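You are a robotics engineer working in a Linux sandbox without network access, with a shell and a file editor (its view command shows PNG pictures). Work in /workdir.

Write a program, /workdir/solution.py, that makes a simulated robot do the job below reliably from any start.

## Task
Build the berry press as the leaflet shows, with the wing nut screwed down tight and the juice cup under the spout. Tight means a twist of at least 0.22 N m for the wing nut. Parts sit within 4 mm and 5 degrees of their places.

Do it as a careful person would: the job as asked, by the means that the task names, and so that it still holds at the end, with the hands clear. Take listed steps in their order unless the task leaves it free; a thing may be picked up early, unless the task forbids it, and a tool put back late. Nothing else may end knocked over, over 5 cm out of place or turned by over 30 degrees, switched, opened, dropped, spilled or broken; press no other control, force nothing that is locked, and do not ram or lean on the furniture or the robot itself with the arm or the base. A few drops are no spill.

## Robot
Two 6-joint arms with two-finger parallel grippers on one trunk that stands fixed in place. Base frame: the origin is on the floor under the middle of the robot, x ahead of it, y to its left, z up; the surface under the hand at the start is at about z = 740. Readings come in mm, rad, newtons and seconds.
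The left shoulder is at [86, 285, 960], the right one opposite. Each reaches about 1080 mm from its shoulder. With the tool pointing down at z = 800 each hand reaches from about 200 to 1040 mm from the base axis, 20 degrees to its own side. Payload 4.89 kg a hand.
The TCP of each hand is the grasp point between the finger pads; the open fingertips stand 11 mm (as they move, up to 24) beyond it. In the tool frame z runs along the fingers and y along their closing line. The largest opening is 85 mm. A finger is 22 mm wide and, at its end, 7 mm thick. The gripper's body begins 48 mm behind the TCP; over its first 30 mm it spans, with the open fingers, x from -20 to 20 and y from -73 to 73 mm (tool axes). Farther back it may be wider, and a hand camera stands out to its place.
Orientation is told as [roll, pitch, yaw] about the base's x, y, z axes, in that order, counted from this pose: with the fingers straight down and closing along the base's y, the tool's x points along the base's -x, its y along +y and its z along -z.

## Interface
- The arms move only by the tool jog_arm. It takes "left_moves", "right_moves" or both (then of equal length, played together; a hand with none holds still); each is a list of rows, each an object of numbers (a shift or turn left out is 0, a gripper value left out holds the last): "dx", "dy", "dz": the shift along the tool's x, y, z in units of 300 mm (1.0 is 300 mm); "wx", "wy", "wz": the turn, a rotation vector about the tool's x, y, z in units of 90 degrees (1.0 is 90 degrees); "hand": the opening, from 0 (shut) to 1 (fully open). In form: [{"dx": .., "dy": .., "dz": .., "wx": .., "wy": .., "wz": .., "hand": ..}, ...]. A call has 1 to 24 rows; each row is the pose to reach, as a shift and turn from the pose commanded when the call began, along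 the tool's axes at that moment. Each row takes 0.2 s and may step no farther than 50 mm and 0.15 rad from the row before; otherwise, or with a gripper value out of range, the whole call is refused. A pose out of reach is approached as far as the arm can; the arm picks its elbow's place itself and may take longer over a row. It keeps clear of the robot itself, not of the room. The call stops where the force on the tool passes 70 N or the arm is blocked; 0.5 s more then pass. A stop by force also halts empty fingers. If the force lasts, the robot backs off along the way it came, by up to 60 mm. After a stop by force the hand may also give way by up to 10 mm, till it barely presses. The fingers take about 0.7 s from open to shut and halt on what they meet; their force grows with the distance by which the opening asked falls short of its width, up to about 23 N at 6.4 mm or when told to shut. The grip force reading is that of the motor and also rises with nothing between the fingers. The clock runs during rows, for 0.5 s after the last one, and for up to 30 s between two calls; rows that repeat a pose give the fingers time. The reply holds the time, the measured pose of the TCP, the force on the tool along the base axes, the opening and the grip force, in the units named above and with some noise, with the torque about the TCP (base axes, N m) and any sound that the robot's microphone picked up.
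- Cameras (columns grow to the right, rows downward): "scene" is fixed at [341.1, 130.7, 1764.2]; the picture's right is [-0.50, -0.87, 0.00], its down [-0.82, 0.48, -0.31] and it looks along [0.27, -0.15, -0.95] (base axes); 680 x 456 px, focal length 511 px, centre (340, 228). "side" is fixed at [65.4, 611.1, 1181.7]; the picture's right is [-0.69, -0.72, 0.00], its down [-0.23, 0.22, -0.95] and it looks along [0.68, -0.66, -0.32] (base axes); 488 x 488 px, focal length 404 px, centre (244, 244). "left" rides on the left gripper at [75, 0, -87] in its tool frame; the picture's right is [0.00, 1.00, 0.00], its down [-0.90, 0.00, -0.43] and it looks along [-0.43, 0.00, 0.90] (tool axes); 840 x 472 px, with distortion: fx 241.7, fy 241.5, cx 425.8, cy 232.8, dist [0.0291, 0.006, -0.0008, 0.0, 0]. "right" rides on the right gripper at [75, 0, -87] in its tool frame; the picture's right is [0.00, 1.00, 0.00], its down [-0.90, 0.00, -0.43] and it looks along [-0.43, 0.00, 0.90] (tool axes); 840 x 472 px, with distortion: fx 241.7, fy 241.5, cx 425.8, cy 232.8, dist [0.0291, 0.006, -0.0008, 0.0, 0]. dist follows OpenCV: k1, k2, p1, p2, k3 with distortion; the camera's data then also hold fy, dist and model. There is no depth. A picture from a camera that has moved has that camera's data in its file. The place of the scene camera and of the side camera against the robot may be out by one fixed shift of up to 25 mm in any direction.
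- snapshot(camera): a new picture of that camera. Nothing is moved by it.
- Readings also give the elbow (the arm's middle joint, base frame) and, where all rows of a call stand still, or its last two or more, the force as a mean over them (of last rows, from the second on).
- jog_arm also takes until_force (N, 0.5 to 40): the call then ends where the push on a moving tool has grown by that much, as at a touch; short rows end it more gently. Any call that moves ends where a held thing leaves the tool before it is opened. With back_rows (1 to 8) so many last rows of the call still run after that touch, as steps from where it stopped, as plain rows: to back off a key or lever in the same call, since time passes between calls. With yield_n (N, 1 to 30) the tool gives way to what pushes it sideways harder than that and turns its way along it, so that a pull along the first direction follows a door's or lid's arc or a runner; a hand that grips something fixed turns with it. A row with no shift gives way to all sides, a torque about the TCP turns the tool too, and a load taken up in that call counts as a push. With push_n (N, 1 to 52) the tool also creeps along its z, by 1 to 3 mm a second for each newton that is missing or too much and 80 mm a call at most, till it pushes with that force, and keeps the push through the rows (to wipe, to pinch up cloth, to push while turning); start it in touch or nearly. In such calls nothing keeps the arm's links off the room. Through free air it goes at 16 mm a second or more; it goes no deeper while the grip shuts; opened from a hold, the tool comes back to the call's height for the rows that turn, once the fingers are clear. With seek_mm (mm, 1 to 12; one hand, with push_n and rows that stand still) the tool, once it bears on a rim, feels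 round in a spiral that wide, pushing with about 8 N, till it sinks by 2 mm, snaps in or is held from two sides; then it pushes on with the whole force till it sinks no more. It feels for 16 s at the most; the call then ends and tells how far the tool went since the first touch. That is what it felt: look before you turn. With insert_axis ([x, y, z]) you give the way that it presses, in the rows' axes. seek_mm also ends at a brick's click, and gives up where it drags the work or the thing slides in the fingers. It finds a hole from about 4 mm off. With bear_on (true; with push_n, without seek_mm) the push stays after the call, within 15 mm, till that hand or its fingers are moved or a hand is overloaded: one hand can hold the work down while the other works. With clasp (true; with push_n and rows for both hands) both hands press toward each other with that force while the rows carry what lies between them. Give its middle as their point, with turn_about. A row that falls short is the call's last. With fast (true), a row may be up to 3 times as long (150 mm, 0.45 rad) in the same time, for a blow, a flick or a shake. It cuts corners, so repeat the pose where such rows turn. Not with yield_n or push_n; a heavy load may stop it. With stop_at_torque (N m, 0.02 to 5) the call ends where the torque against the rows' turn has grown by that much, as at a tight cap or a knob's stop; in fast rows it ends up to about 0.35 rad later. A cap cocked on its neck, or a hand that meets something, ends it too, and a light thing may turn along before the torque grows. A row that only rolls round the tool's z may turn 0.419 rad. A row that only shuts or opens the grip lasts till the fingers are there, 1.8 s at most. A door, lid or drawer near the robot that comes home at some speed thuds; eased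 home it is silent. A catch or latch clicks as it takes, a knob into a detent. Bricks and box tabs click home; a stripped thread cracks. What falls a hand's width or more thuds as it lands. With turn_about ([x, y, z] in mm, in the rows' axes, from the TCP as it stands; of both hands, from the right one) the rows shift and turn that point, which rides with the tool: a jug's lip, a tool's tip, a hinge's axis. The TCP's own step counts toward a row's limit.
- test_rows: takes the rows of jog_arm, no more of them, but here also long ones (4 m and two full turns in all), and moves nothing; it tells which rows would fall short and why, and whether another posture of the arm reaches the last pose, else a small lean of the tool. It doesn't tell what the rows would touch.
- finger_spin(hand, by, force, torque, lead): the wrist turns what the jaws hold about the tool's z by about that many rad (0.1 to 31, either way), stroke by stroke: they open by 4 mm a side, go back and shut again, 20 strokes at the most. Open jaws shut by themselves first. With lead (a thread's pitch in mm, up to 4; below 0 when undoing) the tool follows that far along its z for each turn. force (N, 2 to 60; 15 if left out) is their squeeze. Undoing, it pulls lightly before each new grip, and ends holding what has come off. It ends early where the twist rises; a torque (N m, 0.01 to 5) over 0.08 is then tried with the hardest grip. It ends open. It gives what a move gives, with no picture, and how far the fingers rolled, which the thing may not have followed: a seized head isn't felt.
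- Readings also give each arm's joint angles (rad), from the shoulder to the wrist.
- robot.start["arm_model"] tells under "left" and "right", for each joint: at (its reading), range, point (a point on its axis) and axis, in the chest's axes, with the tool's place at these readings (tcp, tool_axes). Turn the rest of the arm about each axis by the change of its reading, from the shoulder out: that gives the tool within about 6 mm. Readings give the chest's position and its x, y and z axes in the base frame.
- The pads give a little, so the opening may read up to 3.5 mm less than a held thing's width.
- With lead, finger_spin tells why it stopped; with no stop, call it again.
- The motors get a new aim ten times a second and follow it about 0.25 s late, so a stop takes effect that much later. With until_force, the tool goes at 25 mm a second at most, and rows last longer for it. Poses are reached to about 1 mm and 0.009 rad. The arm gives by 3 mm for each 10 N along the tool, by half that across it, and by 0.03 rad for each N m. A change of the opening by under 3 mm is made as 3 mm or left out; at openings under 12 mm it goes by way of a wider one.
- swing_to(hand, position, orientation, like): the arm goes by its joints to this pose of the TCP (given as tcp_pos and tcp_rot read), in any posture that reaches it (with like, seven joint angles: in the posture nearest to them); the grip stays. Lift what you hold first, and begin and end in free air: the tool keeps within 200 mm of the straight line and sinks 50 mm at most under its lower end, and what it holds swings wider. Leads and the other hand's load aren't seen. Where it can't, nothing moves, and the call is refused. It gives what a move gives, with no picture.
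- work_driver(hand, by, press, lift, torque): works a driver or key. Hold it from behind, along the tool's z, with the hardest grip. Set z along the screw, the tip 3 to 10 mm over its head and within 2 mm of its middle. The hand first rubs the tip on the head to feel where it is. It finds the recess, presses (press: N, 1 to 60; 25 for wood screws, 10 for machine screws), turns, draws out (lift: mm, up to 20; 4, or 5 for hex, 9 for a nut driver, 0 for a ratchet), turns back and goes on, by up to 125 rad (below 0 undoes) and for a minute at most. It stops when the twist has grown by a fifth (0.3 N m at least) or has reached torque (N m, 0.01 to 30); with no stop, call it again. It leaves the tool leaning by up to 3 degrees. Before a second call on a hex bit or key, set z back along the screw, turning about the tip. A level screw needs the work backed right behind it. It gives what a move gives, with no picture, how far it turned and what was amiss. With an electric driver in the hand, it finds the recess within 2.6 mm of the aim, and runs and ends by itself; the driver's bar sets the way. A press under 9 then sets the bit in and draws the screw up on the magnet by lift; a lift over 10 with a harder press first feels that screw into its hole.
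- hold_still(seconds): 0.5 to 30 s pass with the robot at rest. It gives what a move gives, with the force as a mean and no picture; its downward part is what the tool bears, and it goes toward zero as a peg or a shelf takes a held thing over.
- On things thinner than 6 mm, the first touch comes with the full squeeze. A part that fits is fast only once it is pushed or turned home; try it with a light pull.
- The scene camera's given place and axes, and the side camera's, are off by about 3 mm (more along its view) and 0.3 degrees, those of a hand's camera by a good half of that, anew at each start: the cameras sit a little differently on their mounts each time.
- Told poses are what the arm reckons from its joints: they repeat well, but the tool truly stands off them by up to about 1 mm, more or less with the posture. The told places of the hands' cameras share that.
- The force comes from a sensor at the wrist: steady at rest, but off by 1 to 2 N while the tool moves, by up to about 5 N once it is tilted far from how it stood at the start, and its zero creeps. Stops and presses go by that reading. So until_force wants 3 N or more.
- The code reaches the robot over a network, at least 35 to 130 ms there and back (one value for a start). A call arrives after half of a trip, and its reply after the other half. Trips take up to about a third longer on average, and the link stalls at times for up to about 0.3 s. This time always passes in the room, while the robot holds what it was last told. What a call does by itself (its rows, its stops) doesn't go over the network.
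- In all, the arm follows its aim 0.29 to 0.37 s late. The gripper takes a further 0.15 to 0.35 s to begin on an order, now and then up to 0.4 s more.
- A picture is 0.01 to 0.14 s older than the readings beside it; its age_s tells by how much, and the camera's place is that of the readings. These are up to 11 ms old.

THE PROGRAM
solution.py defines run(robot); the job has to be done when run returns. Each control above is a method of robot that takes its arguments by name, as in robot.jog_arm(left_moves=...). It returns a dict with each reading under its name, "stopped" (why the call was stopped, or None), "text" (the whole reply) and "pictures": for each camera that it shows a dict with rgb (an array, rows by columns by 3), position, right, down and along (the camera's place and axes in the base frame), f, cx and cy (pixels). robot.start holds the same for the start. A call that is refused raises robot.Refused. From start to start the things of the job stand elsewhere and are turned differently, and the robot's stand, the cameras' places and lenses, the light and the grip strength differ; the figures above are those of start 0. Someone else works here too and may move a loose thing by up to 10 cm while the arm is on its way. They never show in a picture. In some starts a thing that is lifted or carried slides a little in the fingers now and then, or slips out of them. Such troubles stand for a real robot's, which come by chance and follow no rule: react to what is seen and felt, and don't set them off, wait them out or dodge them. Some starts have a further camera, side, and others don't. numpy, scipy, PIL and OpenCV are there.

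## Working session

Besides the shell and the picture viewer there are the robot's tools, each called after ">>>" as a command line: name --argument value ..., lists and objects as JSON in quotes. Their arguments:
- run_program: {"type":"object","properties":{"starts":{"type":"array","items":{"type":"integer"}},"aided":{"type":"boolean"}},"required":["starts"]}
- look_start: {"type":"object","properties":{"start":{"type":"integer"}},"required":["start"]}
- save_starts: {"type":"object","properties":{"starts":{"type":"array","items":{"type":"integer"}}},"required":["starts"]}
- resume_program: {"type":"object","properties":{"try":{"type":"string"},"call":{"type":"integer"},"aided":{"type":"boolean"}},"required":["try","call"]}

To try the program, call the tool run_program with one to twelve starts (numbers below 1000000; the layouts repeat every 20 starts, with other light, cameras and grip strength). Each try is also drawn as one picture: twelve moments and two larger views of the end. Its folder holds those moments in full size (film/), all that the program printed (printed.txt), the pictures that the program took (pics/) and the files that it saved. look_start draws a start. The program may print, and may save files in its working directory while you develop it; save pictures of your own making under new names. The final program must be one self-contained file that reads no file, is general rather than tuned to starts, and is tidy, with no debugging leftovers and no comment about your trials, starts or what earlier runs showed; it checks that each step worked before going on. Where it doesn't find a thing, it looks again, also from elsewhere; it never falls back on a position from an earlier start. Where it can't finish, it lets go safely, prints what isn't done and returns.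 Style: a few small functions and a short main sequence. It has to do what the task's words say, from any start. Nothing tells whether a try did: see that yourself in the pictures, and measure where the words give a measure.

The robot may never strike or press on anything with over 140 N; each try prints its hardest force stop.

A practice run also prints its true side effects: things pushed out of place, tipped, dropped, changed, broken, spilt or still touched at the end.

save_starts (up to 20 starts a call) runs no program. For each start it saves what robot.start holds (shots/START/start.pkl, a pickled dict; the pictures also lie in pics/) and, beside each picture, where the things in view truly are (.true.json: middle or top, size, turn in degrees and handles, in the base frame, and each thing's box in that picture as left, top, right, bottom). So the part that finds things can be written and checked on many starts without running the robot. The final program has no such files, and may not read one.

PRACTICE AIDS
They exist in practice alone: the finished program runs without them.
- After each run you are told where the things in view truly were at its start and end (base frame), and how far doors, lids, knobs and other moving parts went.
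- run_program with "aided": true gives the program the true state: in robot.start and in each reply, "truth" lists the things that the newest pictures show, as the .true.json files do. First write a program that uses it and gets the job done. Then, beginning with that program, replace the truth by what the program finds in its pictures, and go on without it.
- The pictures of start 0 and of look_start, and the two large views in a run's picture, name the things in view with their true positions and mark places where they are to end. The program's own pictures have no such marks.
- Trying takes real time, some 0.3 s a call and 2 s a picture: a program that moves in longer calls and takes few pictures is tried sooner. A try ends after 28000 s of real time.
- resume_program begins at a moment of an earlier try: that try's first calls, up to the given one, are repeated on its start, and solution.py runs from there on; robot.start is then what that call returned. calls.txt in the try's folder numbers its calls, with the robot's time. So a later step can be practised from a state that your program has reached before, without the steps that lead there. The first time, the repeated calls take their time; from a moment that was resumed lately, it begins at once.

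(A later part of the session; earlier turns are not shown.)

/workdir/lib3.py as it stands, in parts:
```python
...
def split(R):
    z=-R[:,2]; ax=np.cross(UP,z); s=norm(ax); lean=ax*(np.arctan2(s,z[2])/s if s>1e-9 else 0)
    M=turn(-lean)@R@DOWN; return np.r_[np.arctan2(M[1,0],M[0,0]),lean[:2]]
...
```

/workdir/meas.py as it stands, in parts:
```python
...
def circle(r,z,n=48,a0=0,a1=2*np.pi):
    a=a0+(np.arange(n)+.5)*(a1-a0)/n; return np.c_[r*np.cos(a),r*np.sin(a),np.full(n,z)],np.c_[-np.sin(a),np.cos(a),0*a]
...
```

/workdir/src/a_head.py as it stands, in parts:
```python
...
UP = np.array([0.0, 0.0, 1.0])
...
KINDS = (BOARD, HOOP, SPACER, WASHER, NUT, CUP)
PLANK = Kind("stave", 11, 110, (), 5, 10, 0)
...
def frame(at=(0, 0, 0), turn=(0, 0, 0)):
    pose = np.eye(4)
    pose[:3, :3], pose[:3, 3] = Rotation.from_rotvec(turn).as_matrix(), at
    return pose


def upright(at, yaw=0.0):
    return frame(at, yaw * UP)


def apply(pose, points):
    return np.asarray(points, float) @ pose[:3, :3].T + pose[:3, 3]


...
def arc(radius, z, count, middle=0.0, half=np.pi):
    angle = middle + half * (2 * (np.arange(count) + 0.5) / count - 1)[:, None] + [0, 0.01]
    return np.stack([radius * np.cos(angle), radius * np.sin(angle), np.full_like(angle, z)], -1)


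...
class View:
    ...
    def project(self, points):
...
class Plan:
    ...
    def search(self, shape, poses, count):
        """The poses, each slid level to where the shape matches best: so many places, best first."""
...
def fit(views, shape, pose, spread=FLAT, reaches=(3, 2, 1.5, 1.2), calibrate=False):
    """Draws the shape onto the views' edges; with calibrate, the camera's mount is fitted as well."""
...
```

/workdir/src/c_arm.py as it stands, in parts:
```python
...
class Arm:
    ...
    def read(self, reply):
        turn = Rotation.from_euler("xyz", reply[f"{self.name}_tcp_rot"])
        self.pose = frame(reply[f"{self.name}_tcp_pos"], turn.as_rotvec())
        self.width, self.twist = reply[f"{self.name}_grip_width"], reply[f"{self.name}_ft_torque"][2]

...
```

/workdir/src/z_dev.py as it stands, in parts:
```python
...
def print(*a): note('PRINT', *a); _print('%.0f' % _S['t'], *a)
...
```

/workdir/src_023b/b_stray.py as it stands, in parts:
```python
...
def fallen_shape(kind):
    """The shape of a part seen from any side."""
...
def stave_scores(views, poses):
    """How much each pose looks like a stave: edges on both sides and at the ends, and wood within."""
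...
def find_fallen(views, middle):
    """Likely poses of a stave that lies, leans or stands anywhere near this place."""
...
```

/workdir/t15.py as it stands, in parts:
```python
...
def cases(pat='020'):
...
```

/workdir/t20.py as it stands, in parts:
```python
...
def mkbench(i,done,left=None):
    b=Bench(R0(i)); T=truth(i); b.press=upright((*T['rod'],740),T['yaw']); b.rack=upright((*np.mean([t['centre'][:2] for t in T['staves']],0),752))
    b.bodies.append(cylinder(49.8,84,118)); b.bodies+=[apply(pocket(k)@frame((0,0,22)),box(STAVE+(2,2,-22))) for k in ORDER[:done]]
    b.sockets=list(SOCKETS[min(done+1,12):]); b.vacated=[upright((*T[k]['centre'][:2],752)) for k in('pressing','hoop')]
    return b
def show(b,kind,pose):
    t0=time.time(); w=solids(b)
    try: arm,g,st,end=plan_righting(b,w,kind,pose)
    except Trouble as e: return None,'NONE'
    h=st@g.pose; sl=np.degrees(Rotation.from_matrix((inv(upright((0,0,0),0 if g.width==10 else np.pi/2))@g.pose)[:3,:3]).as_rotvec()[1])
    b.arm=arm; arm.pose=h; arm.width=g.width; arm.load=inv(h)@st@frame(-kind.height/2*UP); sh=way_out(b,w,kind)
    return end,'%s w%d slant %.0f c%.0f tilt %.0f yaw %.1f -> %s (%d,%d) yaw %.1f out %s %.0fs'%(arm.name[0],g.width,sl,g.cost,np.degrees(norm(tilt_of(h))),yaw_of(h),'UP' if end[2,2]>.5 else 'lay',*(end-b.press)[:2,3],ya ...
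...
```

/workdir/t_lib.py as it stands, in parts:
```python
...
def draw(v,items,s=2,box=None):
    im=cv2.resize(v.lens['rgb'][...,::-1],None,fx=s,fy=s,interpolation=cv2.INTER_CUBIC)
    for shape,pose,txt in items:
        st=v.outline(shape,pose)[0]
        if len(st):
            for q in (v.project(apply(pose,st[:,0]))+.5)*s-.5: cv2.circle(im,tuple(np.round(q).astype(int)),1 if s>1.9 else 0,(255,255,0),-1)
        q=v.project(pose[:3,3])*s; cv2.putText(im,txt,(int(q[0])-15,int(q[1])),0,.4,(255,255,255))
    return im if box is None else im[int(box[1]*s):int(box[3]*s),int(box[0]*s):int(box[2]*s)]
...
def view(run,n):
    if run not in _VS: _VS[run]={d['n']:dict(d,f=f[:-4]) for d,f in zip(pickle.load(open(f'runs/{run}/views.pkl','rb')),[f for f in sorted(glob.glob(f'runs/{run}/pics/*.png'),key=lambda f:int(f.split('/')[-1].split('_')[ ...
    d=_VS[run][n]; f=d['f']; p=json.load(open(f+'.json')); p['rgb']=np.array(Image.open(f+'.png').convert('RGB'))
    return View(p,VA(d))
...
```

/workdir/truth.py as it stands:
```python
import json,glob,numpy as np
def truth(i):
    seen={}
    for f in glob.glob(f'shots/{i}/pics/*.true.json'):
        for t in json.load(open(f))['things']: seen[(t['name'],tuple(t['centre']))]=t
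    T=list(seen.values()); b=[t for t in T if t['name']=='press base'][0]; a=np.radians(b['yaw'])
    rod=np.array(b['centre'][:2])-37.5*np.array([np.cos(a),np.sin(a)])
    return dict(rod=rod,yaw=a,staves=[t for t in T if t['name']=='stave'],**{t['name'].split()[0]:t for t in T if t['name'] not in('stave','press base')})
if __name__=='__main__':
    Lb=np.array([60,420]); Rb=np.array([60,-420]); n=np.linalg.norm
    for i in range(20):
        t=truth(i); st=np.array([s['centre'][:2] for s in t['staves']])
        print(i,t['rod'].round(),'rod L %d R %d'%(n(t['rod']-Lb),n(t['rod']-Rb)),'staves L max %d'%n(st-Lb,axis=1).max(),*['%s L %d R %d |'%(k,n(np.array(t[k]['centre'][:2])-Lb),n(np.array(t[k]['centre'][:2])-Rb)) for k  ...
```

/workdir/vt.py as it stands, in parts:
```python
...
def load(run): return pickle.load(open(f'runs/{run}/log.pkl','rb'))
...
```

>>> run_program --starts '[0,3,12,15]' --aided true

```text
start 0: the program ran to its end; ended at 183 s after 108 calls; force stops 0; side effects: none; picture: runs/024_start0/film.png
truly, at the start (base frame, mm): press base middle [729.0, 88.0, 858.0], turned -89.0 degrees; stave middle [637.0, 408.0, 807.0], turned -90.0 degrees; stave middle [637.0, 362.0, 807.0], turned -90.0 degrees; stave middle [637.0, 317.0, 807.0], turned -90.0 degrees; stave middle [637.0, 272.0, 807.0], turned -90.0 degrees; stave middle [712.0, 408.0, 807.0], turned -90.0 degrees; stave middle [712.0, 362.0, 807.0], turned -90.0 degrees; stave middle [712.0, 317.0, 807.0], turned -90.0 degrees; stave middle [712.0, 272.0, 807.0], turned -90.0 degrees; stave middle [787.0, 408.0, 807.0], turned -90.0 degrees; stave middle [787.0, 362.0, 807.0], turned -90.0 degrees; stave middle [787.0, 317.0, 807.0], turned -90.0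 degrees; stave middle [787.0, 272.0, 807.0], turned -90.0 degrees; hoop middle [784.0, -180.0, 761.0], turned -90.0 degrees; pressing board middle [647.0, -162.0, 769.0], turned -90.0 degrees; spacer block middle [599.0, -284.0, 766.0], turned -165.0 degrees
truly, at the end (base frame, mm): press base middle [729.0, 88.0, 858.0], turned -89.0 degrees; stave middle [637.0, 407.0, 807.0], turned -90.0 degrees; stave middle [637.0, 362.0, 807.0], turned -90.0 degrees; stave middle [637.0, 317.0, 807.0], turned -90.0 degrees; stave middle [728.0, 182.0, 857.0], turned -89.0 degrees; stave middle [712.0, 407.0, 807.0], turned -90.0 degrees; stave middle [712.0, 362.0, 807.0], turned -90.0 degrees; stave middle [712.0, 317.0, 807.0], turned -90.0 degrees; stave middle [756.0, 174.0, 857.0], turned -120.0 degrees; stave middle [787.0, 407.0, 807.0], turned -90.0 degrees; stave middle [787.0, 362.0, 807.0], turned -90.0 degrees; stave middle [787.0, 317.0, 807.0], turned -90.0 degrees; stave middle [700.0, 174.0, 857.0], turned -59.0 degrees; hoop middle [784.0, -180.0, 761.0], turned -90.0 degrees; pressing board middle [729.0, 124.0, 841.0], turned -81.0 degrees; spacer block middle [599.0, -284.0, 766.0], turned -165.0 degrees
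sim 182.6 real 288

start 3: the program ran to its end; ended at 177 s after 105 calls; force stops 0; side effects: none; picture: runs/024_start3/film.png
truly, at the start (base frame, mm): press base middle [620.0, 89.0, 858.0], turned -90.0 degrees; stave middle [537.0, 408.0, 807.0], turned -90.0 degrees; stave middle [537.0, 362.0, 807.0], turned -90.0 degrees; stave middle [537.0, 317.0, 807.0], turned -90.0 degrees; stave middle [537.0, 272.0, 807.0], turned -90.0 degrees; stave middle [612.0, 408.0, 807.0], turned -90.0 degrees; stave middle [612.0, 362.0, 807.0], turned -90.0 degrees; stave middle [612.0, 317.0, 807.0], turned -90.0 degrees; stave middle [612.0, 272.0, 807.0], turned -90.0 degrees; stave middle [687.0, 408.0, 807.0], turned -90.0 degrees; stave middle [687.0, 362.0, 807.0], turned -90.0 degrees; stave middle [687.0, 317.0, 807.0], turned -90.0 degrees; stave middle [687.0, 272.0, 807.0], turned -90.0 degrees; hoop middle [697.0, -180.0, 761.0], turned -74.0 degrees; pressing board middle [547.0, -162.0, 769.0], turned -90.0 degrees; spacer block middle [742.0, -326.0, 766.0], turned -70.0 degrees
truly, at the end (base frame, mm): press base middle [620.0, 89.0, 858.0], turned -90.0 degrees; stave middle [537.0, 407.0, 807.0], turned -90.0 degrees; stave middle [537.0, 362.0, 807.0], turned -90.0 degrees; stave middle [537.0, 317.0, 807.0], turned -90.0 degrees; stave middle [619.0, 183.0, 857.0], turned -90.0 degrees; stave middle [612.0, 407.0, 807.0], turned -90.0 degrees; stave middle [612.0, 362.0, 807.0], turned -90.0 degrees; stave middle [612.0, 317.0, 807.0], turned -90.0 degrees; stave middle [647.0, 175.0, 857.0], turned -120.0 degrees; stave middle [687.0, 407.0, 807.0], turned -90.0 degrees; stave middle [687.0, 362.0, 807.0],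 turned -90.0 degrees; stave middle [687.0, 317.0, 807.0], turned -90.0 degrees; stave middle [592.0, 175.0, 857.0], turned -60.0 degrees; hoop middle [697.0, -180.0, 761.0], turned -74.0 degrees; pressing board middle [620.0, 127.0, 841.0], turned -76.0 degrees; spacer block middle [742.0, -326.0, 766.0], turned -70.0 degrees
sim 177.1 real 279

start 12: the program ran to its end; ended at 383 s after 224 calls; force stops 0; side effects: none; picture: runs/024_start12/film.png
truly, at the start (base frame, mm): press base middle [860.0, 70.0, 858.0], turned -77.0 degrees; stave middle [782.0, 409.0, 807.0], turned -89.0 degrees; stave middle [783.0, 364.0, 807.0], turned -89.0 degrees; stave middle [784.0, 319.0, 807.0], turned -89.0 degrees; stave middle [786.0, 274.0, 807.0], turned -89.0 degrees; stave middle [857.0, 411.0, 807.0], turned -89.0 degrees; stave middle [858.0, 366.0, 807.0], turned -89.0 degrees; stave middle [859.0, 321.0, 807.0], turned -89.0 degrees; stave middle [861.0, 276.0, 807.0], turned -89.0 degrees; stave middle [932.0, 413.0, 807.0], turned -89.0 degrees; stave middle [933.0, 368.0, 807.0], turned -89.0 degrees; stave middle [934.0, 323.0, 807.0], turned -89.0 degrees; stave middle [935.0, 278.0, 807.0], turned -89.0 degrees; hoop middle [934.0, -180.0, 761.0], turned -90.0 degrees; pressing board middle [797.0, -162.0, 769.0], turned -90.0 degrees; spacer block middle [977.0, -302.0, 766.0], turned -90.0 degrees
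truly, at the end (base frame, mm): press base middle [860.0, 70.0, 858.0], turned -77.0 degrees; stave middle [782.0, 409.0, 807.0], turned -89.0 degrees; stave middle [783.0, 364.0, 807.0], turned -89.0 degrees; stave middle [814.0, 148.0, 857.0], turned -47.0 degrees; stave middle [839.0, 162.0, 857.0], turned -77.0 degrees; stave middle [857.0, 411.0, 807.0], turned -89.0 degrees; stave middle [858.0, 366.0, 807.0], turned -89.0 degrees; stave middle [860.0, 321.0, 807.0], turned -89.0 degrees; stave middle [868.0, 160.0, 857.0], turned -107.0 degrees; stave middle [932.0, 413.0, 807.0], turned -89.0 degrees; stave middle [933.0, 368.0, 807.0], turned -89.0 degrees; stave middle [935.0, 323.0, 807.0], turned -89.0 degrees; stave middle [907.0, 186.0, 748.0], turned 77.0 degrees; hoop middle [934.0, -180.0, 761.0], turned -90.0 degrees; pressing board middle [851.0, 107.0, 841.0], turned -72.0 degrees; spacer block middle [977.0, -302.0, 766.0], turned -90.0 degrees
178 Trouble: the part slipped out of the fingers
212 Trouble: no hand can get at the fallen stave
254 Trouble: no hand can get at the fallen stave
299 Trouble: no hand can get at the fallen stave
343 Trouble: no hand can get at the fallen stave
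379 GAVE UP
sim 383.0 real 654

start 15: the program ran to its end; ended at 189 s after 112 calls; force stops 0; side effects: none; picture: runs/024_start15/film.png
truly, at the start (base frame, mm): press base middle [827.0, 145.0, 858.0], turned -92.0 degrees; stave middle [737.0, 458.0, 807.0], turned -90.0 degrees; stave middle [737.0, 413.0, 807.0], turned -90.0 degrees; stave middle [737.0, 368.0, 807.0], turned -90.0 degrees; stave middle [737.0, 323.0, 807.0], turned -90.0 degrees; stave middle [812.0, 458.0, 807.0], turned -90.0 degrees; stave middle [812.0, 413.0, 807.0], turned -90.0 degrees; stave middle [812.0, 368.0, 807.0], turned -90.0 degrees; stave middle [812.0, 323.0, 807.0], turned -90.0 degrees; stave middle [887.0, 458.0, 807.0], turned -90.0 degrees; stave middle [887.0, 413.0, 807.0], turned -90.0 degrees; stave middle [887.0, 368.0, 807.0], turned -90.0 degrees; stave middle [887.0, 323.0, 807.0], turned -90.0 degrees; hoop middle [889.0, -141.0, 761.0], turned -90.0 degrees; pressing board middle [747.0, -112.0, 769.0], turned -90.0 degrees; spacer block middle [695.0, -312.0, 760.0], turned 131.0 degrees
truly, at the end (base frame, mm): press base middle [827.0, 145.0, 858.0], turned -92.0 degrees; stave middle [737.0, 457.0, 807.0], turned -90.0 degrees; stave middle [737.0, 412.0, 807.0], turned -90.0 degrees; stave middle [737.0, 367.0, 807.0], turned -90.0 degrees; stave middle [829.0, 238.0, 857.0], turned -93.0 degrees; stave middle [812.0, 457.0, 807.0], turned -90.0 degrees; stave middle [812.0, 412.0, 807.0], turned -90.0 degrees; stave middle [812.0, 367.0, 807.0], turned -90.0 degrees; stave middle [857.0, 230.0, 857.0], turned -122.0 degrees; stave middle [887.0, 457.0, 807.0], turned -90.0 degrees; stave middle [887.0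, 412.0, 807.0], turned -90.0 degrees; stave middle [887.0, 367.0, 807.0], turned -90.0 degrees; stave middle [801.0, 231.0, 857.0], turned -62.0 degrees; hoop middle [889.0, -141.0, 761.0], turned -89.0 degrees; pressing board middle [828.0, 183.0, 841.0], turned -77.0 degrees; spacer block middle [695.0, -312.0, 760.0], turned 131.0 degrees
sim 188.7 real 293
```

```bash
cd /workdir && grep -n "DROP\|STRAY\|PLAN\|PRINT" runs/024_start*/notes.txt | cut -c1-220; cat > t23.py <<'E'
exec(open('t10.py').read().split("if __name__")[0])
def M(s):
    a=s.strip('<>').split(); at=[float(x) for x in a[:3]]; az,el,roll=float(a[3][2:]),np.radians(float(a[4][2:])),np.radians(float(a[5][4:]))
    z=np.array([np.cos(az)*np.cos(el),np.sin(az)*np.cos(el),np.sin(el)]); x=np.cross(UP,z); x/=norm(x); p=frame(at); p[:3,:3]=np.array([x,np.cross(z,x),z]).T
    return p@upright((0,0,0),roll)
def strays(run):
    for l in open(f'runs/{run}/notes.txt'):
        if 'STRAY' in l or 'LYING' in l: yield ([k for k in KINDS if 'LYING '+k.name in l]+[PLANK])[0],M(re.search(r'<[^>]+>',l).group(0)),[int(x) for x in re.findall(r'v(\d+)',l)]
def crop(run,n,items,c,h=60,s=3,size=400):
    v=view(run,n); c=v.project(np.array(c,float)); x,y=int(np.clip(c[0]-h,0,840-2*h)),int(np.clip(c[1]-h,0,472-2*h))
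    return cv2.resize(draw(v,items,s,(x,y,x+2*h,y+2*h)),(size,size),interpolation=cv2.INTER_AREA if 2*h*s>size else cv2.INTER_CUBIC)
def sheet(ims,k,f='v/a.png'):
    while len(ims)%k: ims.append(ims[0]*0)
    cv2.imwrite(f,np.vstack([np.hstack(ims[i:i+k]) for i in range(0,len(ims),k)]))
if __name__=='__main__':
    run=sys.argv[1]; k,p,ns=list(strays(run))[int(sys.argv[2])]
    sheet([crop(run,n,[(fallen_shape(k),p,'')],p[:3,3],80,2,300) for n in ns],5)
E
python3 t23.py 024_start12 0
```

```text
runs/024_start12/notes.txt:43: 108  178.1   DELIBERATE DROP [912.2, 214.1, 960.3]
runs/024_start12/notes.txt:44: 108  178.1   PRINT Trouble: the part slipped out of the fingers
runs/024_start12/notes.txt:46: 135  212.2   STRAY <906.5 187.0 747.1 az2.92 el1.0 roll-168> 0.71 (v113 v115 v117 v119 v121 v123 v127 v131 v133 v135) TRUE [907.0, 186.0, 748.0] t90 y77.0
runs/024_start12/notes.txt:47: 135  212.2   PRINT Trouble: no hand can get at the fallen stave
runs/024_start12/notes.txt:49: 159  254.3   STRAY <905.9 186.5 747.3 az2.92 el0.2 roll-156> 0.72 (v139 v141 v143 v145 v147 v149 v151 v155 v157 v159) TRUE [907.0, 186.0, 748.0] t90 y77.0
runs/024_start12/notes.txt:50: 159  254.3   PRINT Trouble: no hand can get at the fallen stave
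runs/024_start12/notes.txt:52: 185  299.3   STRAY <906.2 187.2 746.7 az2.92 el-0.2 roll-170> 0.70 (v163 v165 v167 v169 v171 v173 v177 v181 v183 v185) TRUE [907.0, 186.0, 748.0] t90 y77.0
runs/024_start12/notes.txt:53: 185  299.3   PRINT Trouble: no hand can get at the fallen stave
runs/024_start12/notes.txt:55: 209  342.8   STRAY <905.9 186.9 750.4 az2.92 el-0.0 roll156> 0.69 (v189 v191 v193 v195 v197 v199 v201 v205 v207 v209) TRUE [907.0, 186.0, 748.0] t90 y77.0
runs/024_start12/notes.txt:56: 209  342.8   PRINT Trouble: no hand can get at the fallen stave
runs/024_start12/notes.txt:65: 223  379.1 PRINT GAVE UP
```

View /workdir/v/a.png

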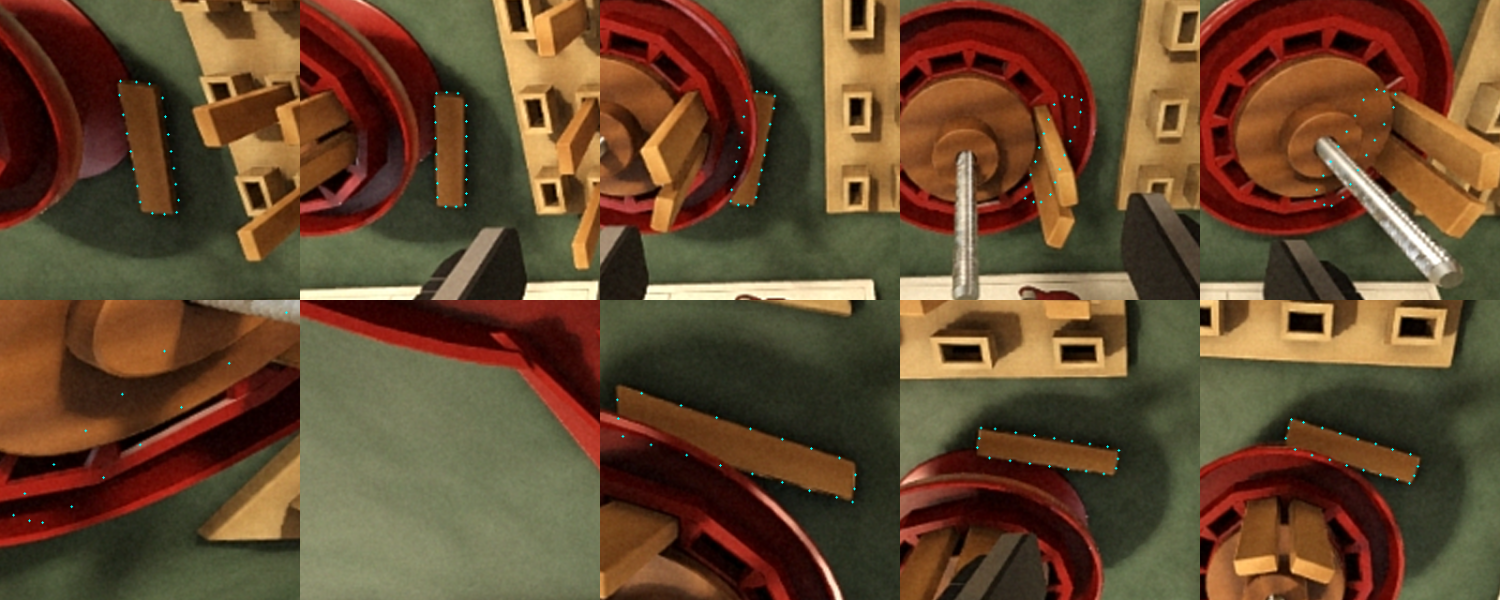

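```bash
cd /workdir && cat > t24.py <<'E'
exec(open('t20.py').read().split("if __name__=='__main__':\n    rng")[0])
out=[]
for r in sorted(glob.glob('runs/020_start*')):
    run=r.split('/')[-1]; L=open(r+'/notes.txt').read().split('\n'); seen=[]
    for i,l in enumerate(L):
        if 'DROP' not in l: continue
        drop,press,rack=[P(x) for x in re.findall(PAT,l)]; left,done=map(int,l.split()[-2:]); tr=[]
        for m in L[i+1:]:
            if 'stray' not in m: break
            tr.append(eval(m[m.index('{'):]))
        new=[t for t in tr if all(norm(np.subtract(t['centre'],s))>8 for s in seen)]; seen+=[t['centre'] for t in new]
        print(run[9:],done,'drop',(drop-press)[:3,3].round(),[(np.subtract(t['centre'],press[:3,3]).round().tolist(),t['tilt'],t.get('yaw'),t['size']) for t in new][:2])
E
python3 t24.py; grep -h "slipped" -B1 runs/02[13]_*/notes.txt runs/01[5-9]_*/notes.txt | grep "!" | cut -c1-110
```

```text
0 4 drop [-819.  -73.  102.] []
0 4 drop [-677.  -32.  103.] [([84.0, 57.0, 8.0], 90, -117.0, [10.0, 22.0, 110.0])]
0 4 drop [-830. -106.  102.] [([-163.0, 26.0, 19.0], 75, 137.0, [10.0, 22.0, 110.0]), ([-116.0, 27.0, 11.0], 90, -43.0, [10.0, 22.0, 110.0])]
1 0 drop [-921. -163.  102.] [([-88.0, 47.0, 9.0], 86, -19.0, [10.0, 22.0, 110.0])]
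1 0 drop [-846. -157.  102.] []
1 0 drop [-887. -164.  103.] []
12 3 drop [-772.  -37.  102.] []
12 3 drop [-924.  -30.  101.] []
12 3 drop [-765.   32.   52.] []
15 0 drop [-918.  -43.  102.] []
15 0 drop [-844.  -44.  102.] [([38.0, 154.0, 41.0], 90, 178.0, [10.0, 22.0, 110.0]), ([59.0, 188.0, 67.0], 4, -90.0, [10.0, 22.0, 110.0])]
15 0 drop [-861. -113.  102.] []
2 0 drop [-781.  -36.  102.] [([-8.0, 59.0, 114.0], 32, -80.0, [10.0, 22.0, 110.0])]
3 0 drop [-620.  -46.  101.] [([-70.0, 50.0, 86.0], 86, -37.0, [10.0, 22.0, 110.0])]
4 4 drop [-768.   46.   93.] [([-3.0, 136.0, 61.0], 61, -89.0, [10.0, 22.0, 110.0])]
4 4 drop [-730.  -25.  102.] [([37.0, 140.0, 21.0], 79, 178.0, [10.0, 22.0, 110.0])]
4 4 drop [-792.  -22.  103.] []
5 2 drop [-552.    4.  103.] []
5 2 drop [-605.   14.  101.] [([-105.0, 135.0, 11.0], 90, -88.0, [10.0, 22.0, 110.0])]
5 2 drop [-688.  -39.  102.] []
6 1 drop [-671.  -68.  102.] [([-158.0, 116.0, 5.0], 90, -77.0, [10.0, 22.0, 110.0])]
6 1 drop [-686.  -79.  101.] []
6 1 drop [-690.  -79.  102.] [([-110.0, 146.0, 35.0], 68, -90.0, [10.0, 22.0, 110.0]), ([-159.0, 102.0, 5.0], 90, -57.0, [10.0, 22.0, 110.0])]
7 4 drop [-772.   29.   61.] [([15.0, 124.0, 35.0], 117, -168.0, [10.0, 22.0, 110.0])]
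7 4 drop [-695. -107.  101.] [([132.0, 41.0, 5.0], 90, 44.0, [10.0, 22.0, 110.0])]
7 4 drop [-798.  -37.  101.] [([-116.0, 122.0, 11.0], 90, 26.0, [10.0, 22.0, 110.0])]
8 3 drop [-705.  -11.  101.] [([-47.0, 111.0, 13.0], 82, -88.0, [10.0, 22.0, 110.0])]
8 3 drop [-703.   12.  102.] [([-109.0, 58.0, 8.0], 93, -32.0, [10.0, 22.0, 110.0])]
8 3 drop [-607.  -93.  102.] []
9 2 drop [-740.  -66.  102.] [([98.0, 211.0, 67.0], 4, -90.0, [10.0, 22.0, 110.0]), ([100.0, 184.0, 84.0], 30, -84.0, [10.0, 22.0, 110.0])]
9 2 drop [-708.  -91.  102.] []
9 2 drop [-765.  -20.   82.] [([10.0, 145.0, 55.0], 66, -90.0, [10.0, 22.0, 110.0])]
 357  661.8   ! left [744.9, -12.7, 985.7] F [-0.3, 0.8, -0.8] w 0.0 heard: thud / stopped in row 9 (left hand
 431  724.0   ! right [466.8, -108.8, 885.2] F [-0.3, 0.8, -0.6] w 0.0 stopped in row 4 (right hand): the held
 357  615.5   ! right [810.5, -370.3, 808.1] F [0.7, -0.2, -0.4] w 36.8 stopped in row 5 (right hand): the hel
 519  891.1   ! right [483.6, -292.0, 900.8] F [0.0, 0.0, -0.5] w 37.9 stopped in row 5 (right hand): the held
 339  600.9   ! right [655.2, -255.6, 819.2] F [0.3, 0.9, -0.3] w 36.7 stopped in row 5 (right hand): the held
 386  685.2   ! right [653.6, -100.0, 1030.7] F [0.3, -0.4, -0.1] w 17.6 heard: thud / stopped in row 14 (righ
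 413  729.9   ! right [646.4, -139.7, 1031.0] F [0.9, 1.0, -0.9] w 0.0 heard: thud / stopped in row 12 (right 
 462  812.1   ! right [574.3, -311.3, 819.3] F [0.4, 0.5, -0.4] w 0.0 stopped in row 5 (right hand): the held 
 182  310.0   ! left [830.8, 363.4, 960.0] F [0.2, 1.0, 0.0] w 0.0 stopped in row 10 (left hand): the held thi
 238  415.3   ! left [650.1, 56.5, 962.7] F [0.9, -0.5, -0.1] w 0.0 heard: thud / stopped in row 20 (left hand
 505  888.8   ! right [561.7, -174.2, 843.5] F [1.7, -0.2, -0.2] w 0.0 stopped in row 8 (right hand): the held
 295  510.0   ! right [710.3, -379.1, 836.0] F [-0.5, 0.2, 0.0] w 36.8 stopped in row 6 (right hand): the held
 145  255.2   ! left [686.7, 278.8, 959.3] F [-0.1, 0.2, -0.3] w 0.0 stopped in row 7 (left hand): the held th
 262  457.8   ! left [822.2, 424.1, 1042.1] F [-0.1, 0.4, -0.3] w 0.0 heard: thud / stopped in row 5 (left han
```

```bash
cd /workdir && cat > t24.py <<'E'
exec(open('t20.py').read().split("if __name__=='__main__':\n    rng")[0])
out=[]; seen=[]
for run,vs,press,rack,tr in cases():
    F=[fit(vs,fallen_shape(PLANK),p,(3,3,3,.1,.1,.1)) for p in find_fallen(vs,press[:2,3]+(0,80))]; F=np.array(F); S=stave_scores(vs,F)
    for i in np.argsort(-S):
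        p=F[i]; d=min([norm(p[:3,3]-t['centre']) for t in tr]+[99])
        if (d<13 or (S[i]>.68 and abs(p[2,2])>.99)) and all(r!=run or norm((p-q)[:3,3])>25 for r,q in seen):
            seen.append((run,p)); L=[l for l in open(f'runs/{run}/notes.txt') if 'DROP' in l][0]
            out.append((int(run[9:]),press,rack,int(L.split()[-1]),p@frame(turn=(np.pi*(p[2,2]<0),0,0))))
pickle.dump(out,open('strays.pkl','wb'))
E
cat > t25.py <<'E'
exec(open('t20.py').read().split("if __name__=='__main__':\n    rng")[0])
for i,press,rack,done,p in pickle.load(open('strays.pkl','rb')):
    b=mkbench(i,done); b.press,b.rack=press,rack
    end,txt=show(b,PLANK,p); print(i,done,'(%d,%d,%d) az%.1f el%.0f roll%.0f'%(*(p-b.press)[:3,3],np.arctan2(p[1,2],p[0,2]),np.degrees(np.arcsin(p[2,2])),np.degrees(np.arctan2(p[2,0],p[2,1]))),txt,flush=True)
E
python3 t24.py && python3 t25.py
```

```text
0 4 (82,56,15) az2.7 el9 roll-177 NONE
0 4 (-173,23,17) az-0.7 el10 roll1 l w22 slant -60 c2 tilt 20 yaw -0.7 -> UP (-91,191) yaw -1.6 out [0.0, 0.0, 4.0] 3s
0 4 (-112,32,14) az-2.3 el4 roll92 l w10 slant 42 c1 tilt 44 yaw 0.8 -> UP (-16,146) yaw 0.0 out [0.0, 0.0, 4.0] 1s
12 3 (44,95,54) az2.7 el90 roll83 l w22 slant 6 c0 tilt 6 yaw 1.0 -> UP (-66,167) yaw -1.5 out [0.0, 0.0, 15.0] 2s
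15 0 (38,153,41) az-2.9 el2 roll-46 NONE
2 0 (-8,59,114) az-0.8 el58 roll-33 l w22 slant -30 c1 tilt 17 yaw -1.3 -> UP (-65,159) yaw -1.6 out [17.0, 10.0, 30.0] 2s
3 0 (-70,48,84) az-1.9 el5 roll35 l w22 slant -36 c7 tilt 57 yaw -1.3 -> UP (-84,145) yaw -1.6 out [0.0, 0.0, 30.0] 2s
4 4 (-3,136,62) az-1.6 el27 roll2 l w22 slant -60 c19 tilt 3 yaw -1.5 -> UP (-78,223) yaw -1.6 out [0.0, 0.0, 15.0] 2s
4 4 (37,138,25) az1.5 el8 roll90 NONE
5 2 (104,137,54) az-0.5 el90 roll-57 l w10 slant 0 c0 tilt 0 yaw 0.1 -> UP (106,186) yaw 0.0 out [0.0, 0.0, 15.0] 3s
5 2 (-104,134,11) az-3.1 el0 roll-92 l w10 slant 48 c7 tilt 42 yaw 0.0 -> UP (31,184) yaw 0.0 out [0.0, 0.0, 4.0] 1s
6 1 (-18,75,117) az-1.4 el89 roll6 l w22 slant 0 c0 tilt 1 yaw -1.3 -> UP (-114,173) yaw -1.6 out [17.0, 10.0, 30.0] 4s
6 1 (-108,147,40) az1.5 el20 roll136 l w22 slant -72 c15 tilt 41 yaw 1.3 -> lay (-69,451) yaw 1.6 out [0.0, 0.0, 4.0] 2s
7 4 (15,122,33) az1.8 el23 roll-96 l w10 slant -48 c2 tilt 19 yaw 1.7 -> UP (0,161) yaw 0.0 out [45.0, 0.0, 30.0] 2s
7 4 (131,40,6) az-2.4 el0 roll6 l w22 slant -84 c13 tilt 8 yaw 0.8 -> lay (-30,438) yaw 1.6 out [10.0, 17.0, 4.0] 1s
8 3 (-46,110,15) az1.1 el9 roll135 NONE
9 2 (100,184,84) az1.3 el61 roll-149 l w10 slant -6 c15 tilt 27 yaw 0.3 -> UP (98,163) yaw 0.0 out [23.0, -39.0, 15.0] 1s
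9 2 (9,144,54) az-1.8 el24 roll-1 l w22 slant 90 c9 tilt 24 yaw 1.3 -> lay (-7,440) yaw 1.6 out [0.0, 0.0, 30.0] 2s
```

```bash
cd /workdir && cat > t26.py <<'E'
exec(open('t23.py').read().split("if __name__=='__main__':\n    run")[0])
run='024_start12'; L=open(f'runs/{run}/notes.txt').read().split('\n'); press=[P(re.search(PAT,l).group(1)) for l in L if 'press_' in l and 'OK' in l][-1]
ims=[]
for n in (113,115):
  for rings in ([],[(83,6),(46,6),(46,49),(96,49),(96,75)]):
    v=view(run,n); v.cover*=0; way=np.arctan2(*(inv(press)@v.camera)[1::-1,3])
    o=np.vstack([arc(r,z,40,way,1.7) for r,z in rings]) if rings else np.zeros((0,2,3))
    c=v.project(press[:3,3]+40*UP); x,y=int(np.clip(c[0]-100,0,640)),int(np.clip(c[1]-100,0,272))
    im=cv2.resize((v.image[...,::-1]*255).astype(np.uint8),None,fx=4,fy=4,interpolation=cv2.INTER_CUBIC)
    if rings:
        for q in (v.project(apply(press,o[:,0]))+.5)*4-.5: cv2.circle(im,tuple(np.round(q).astype(int)),1,(255,255,0),-1)
    ims.append(im[y*4:y*4+800,x*4:x*4+800])
sheet(ims,2)
E
python3 t26.py
```

```text
(no output)
```

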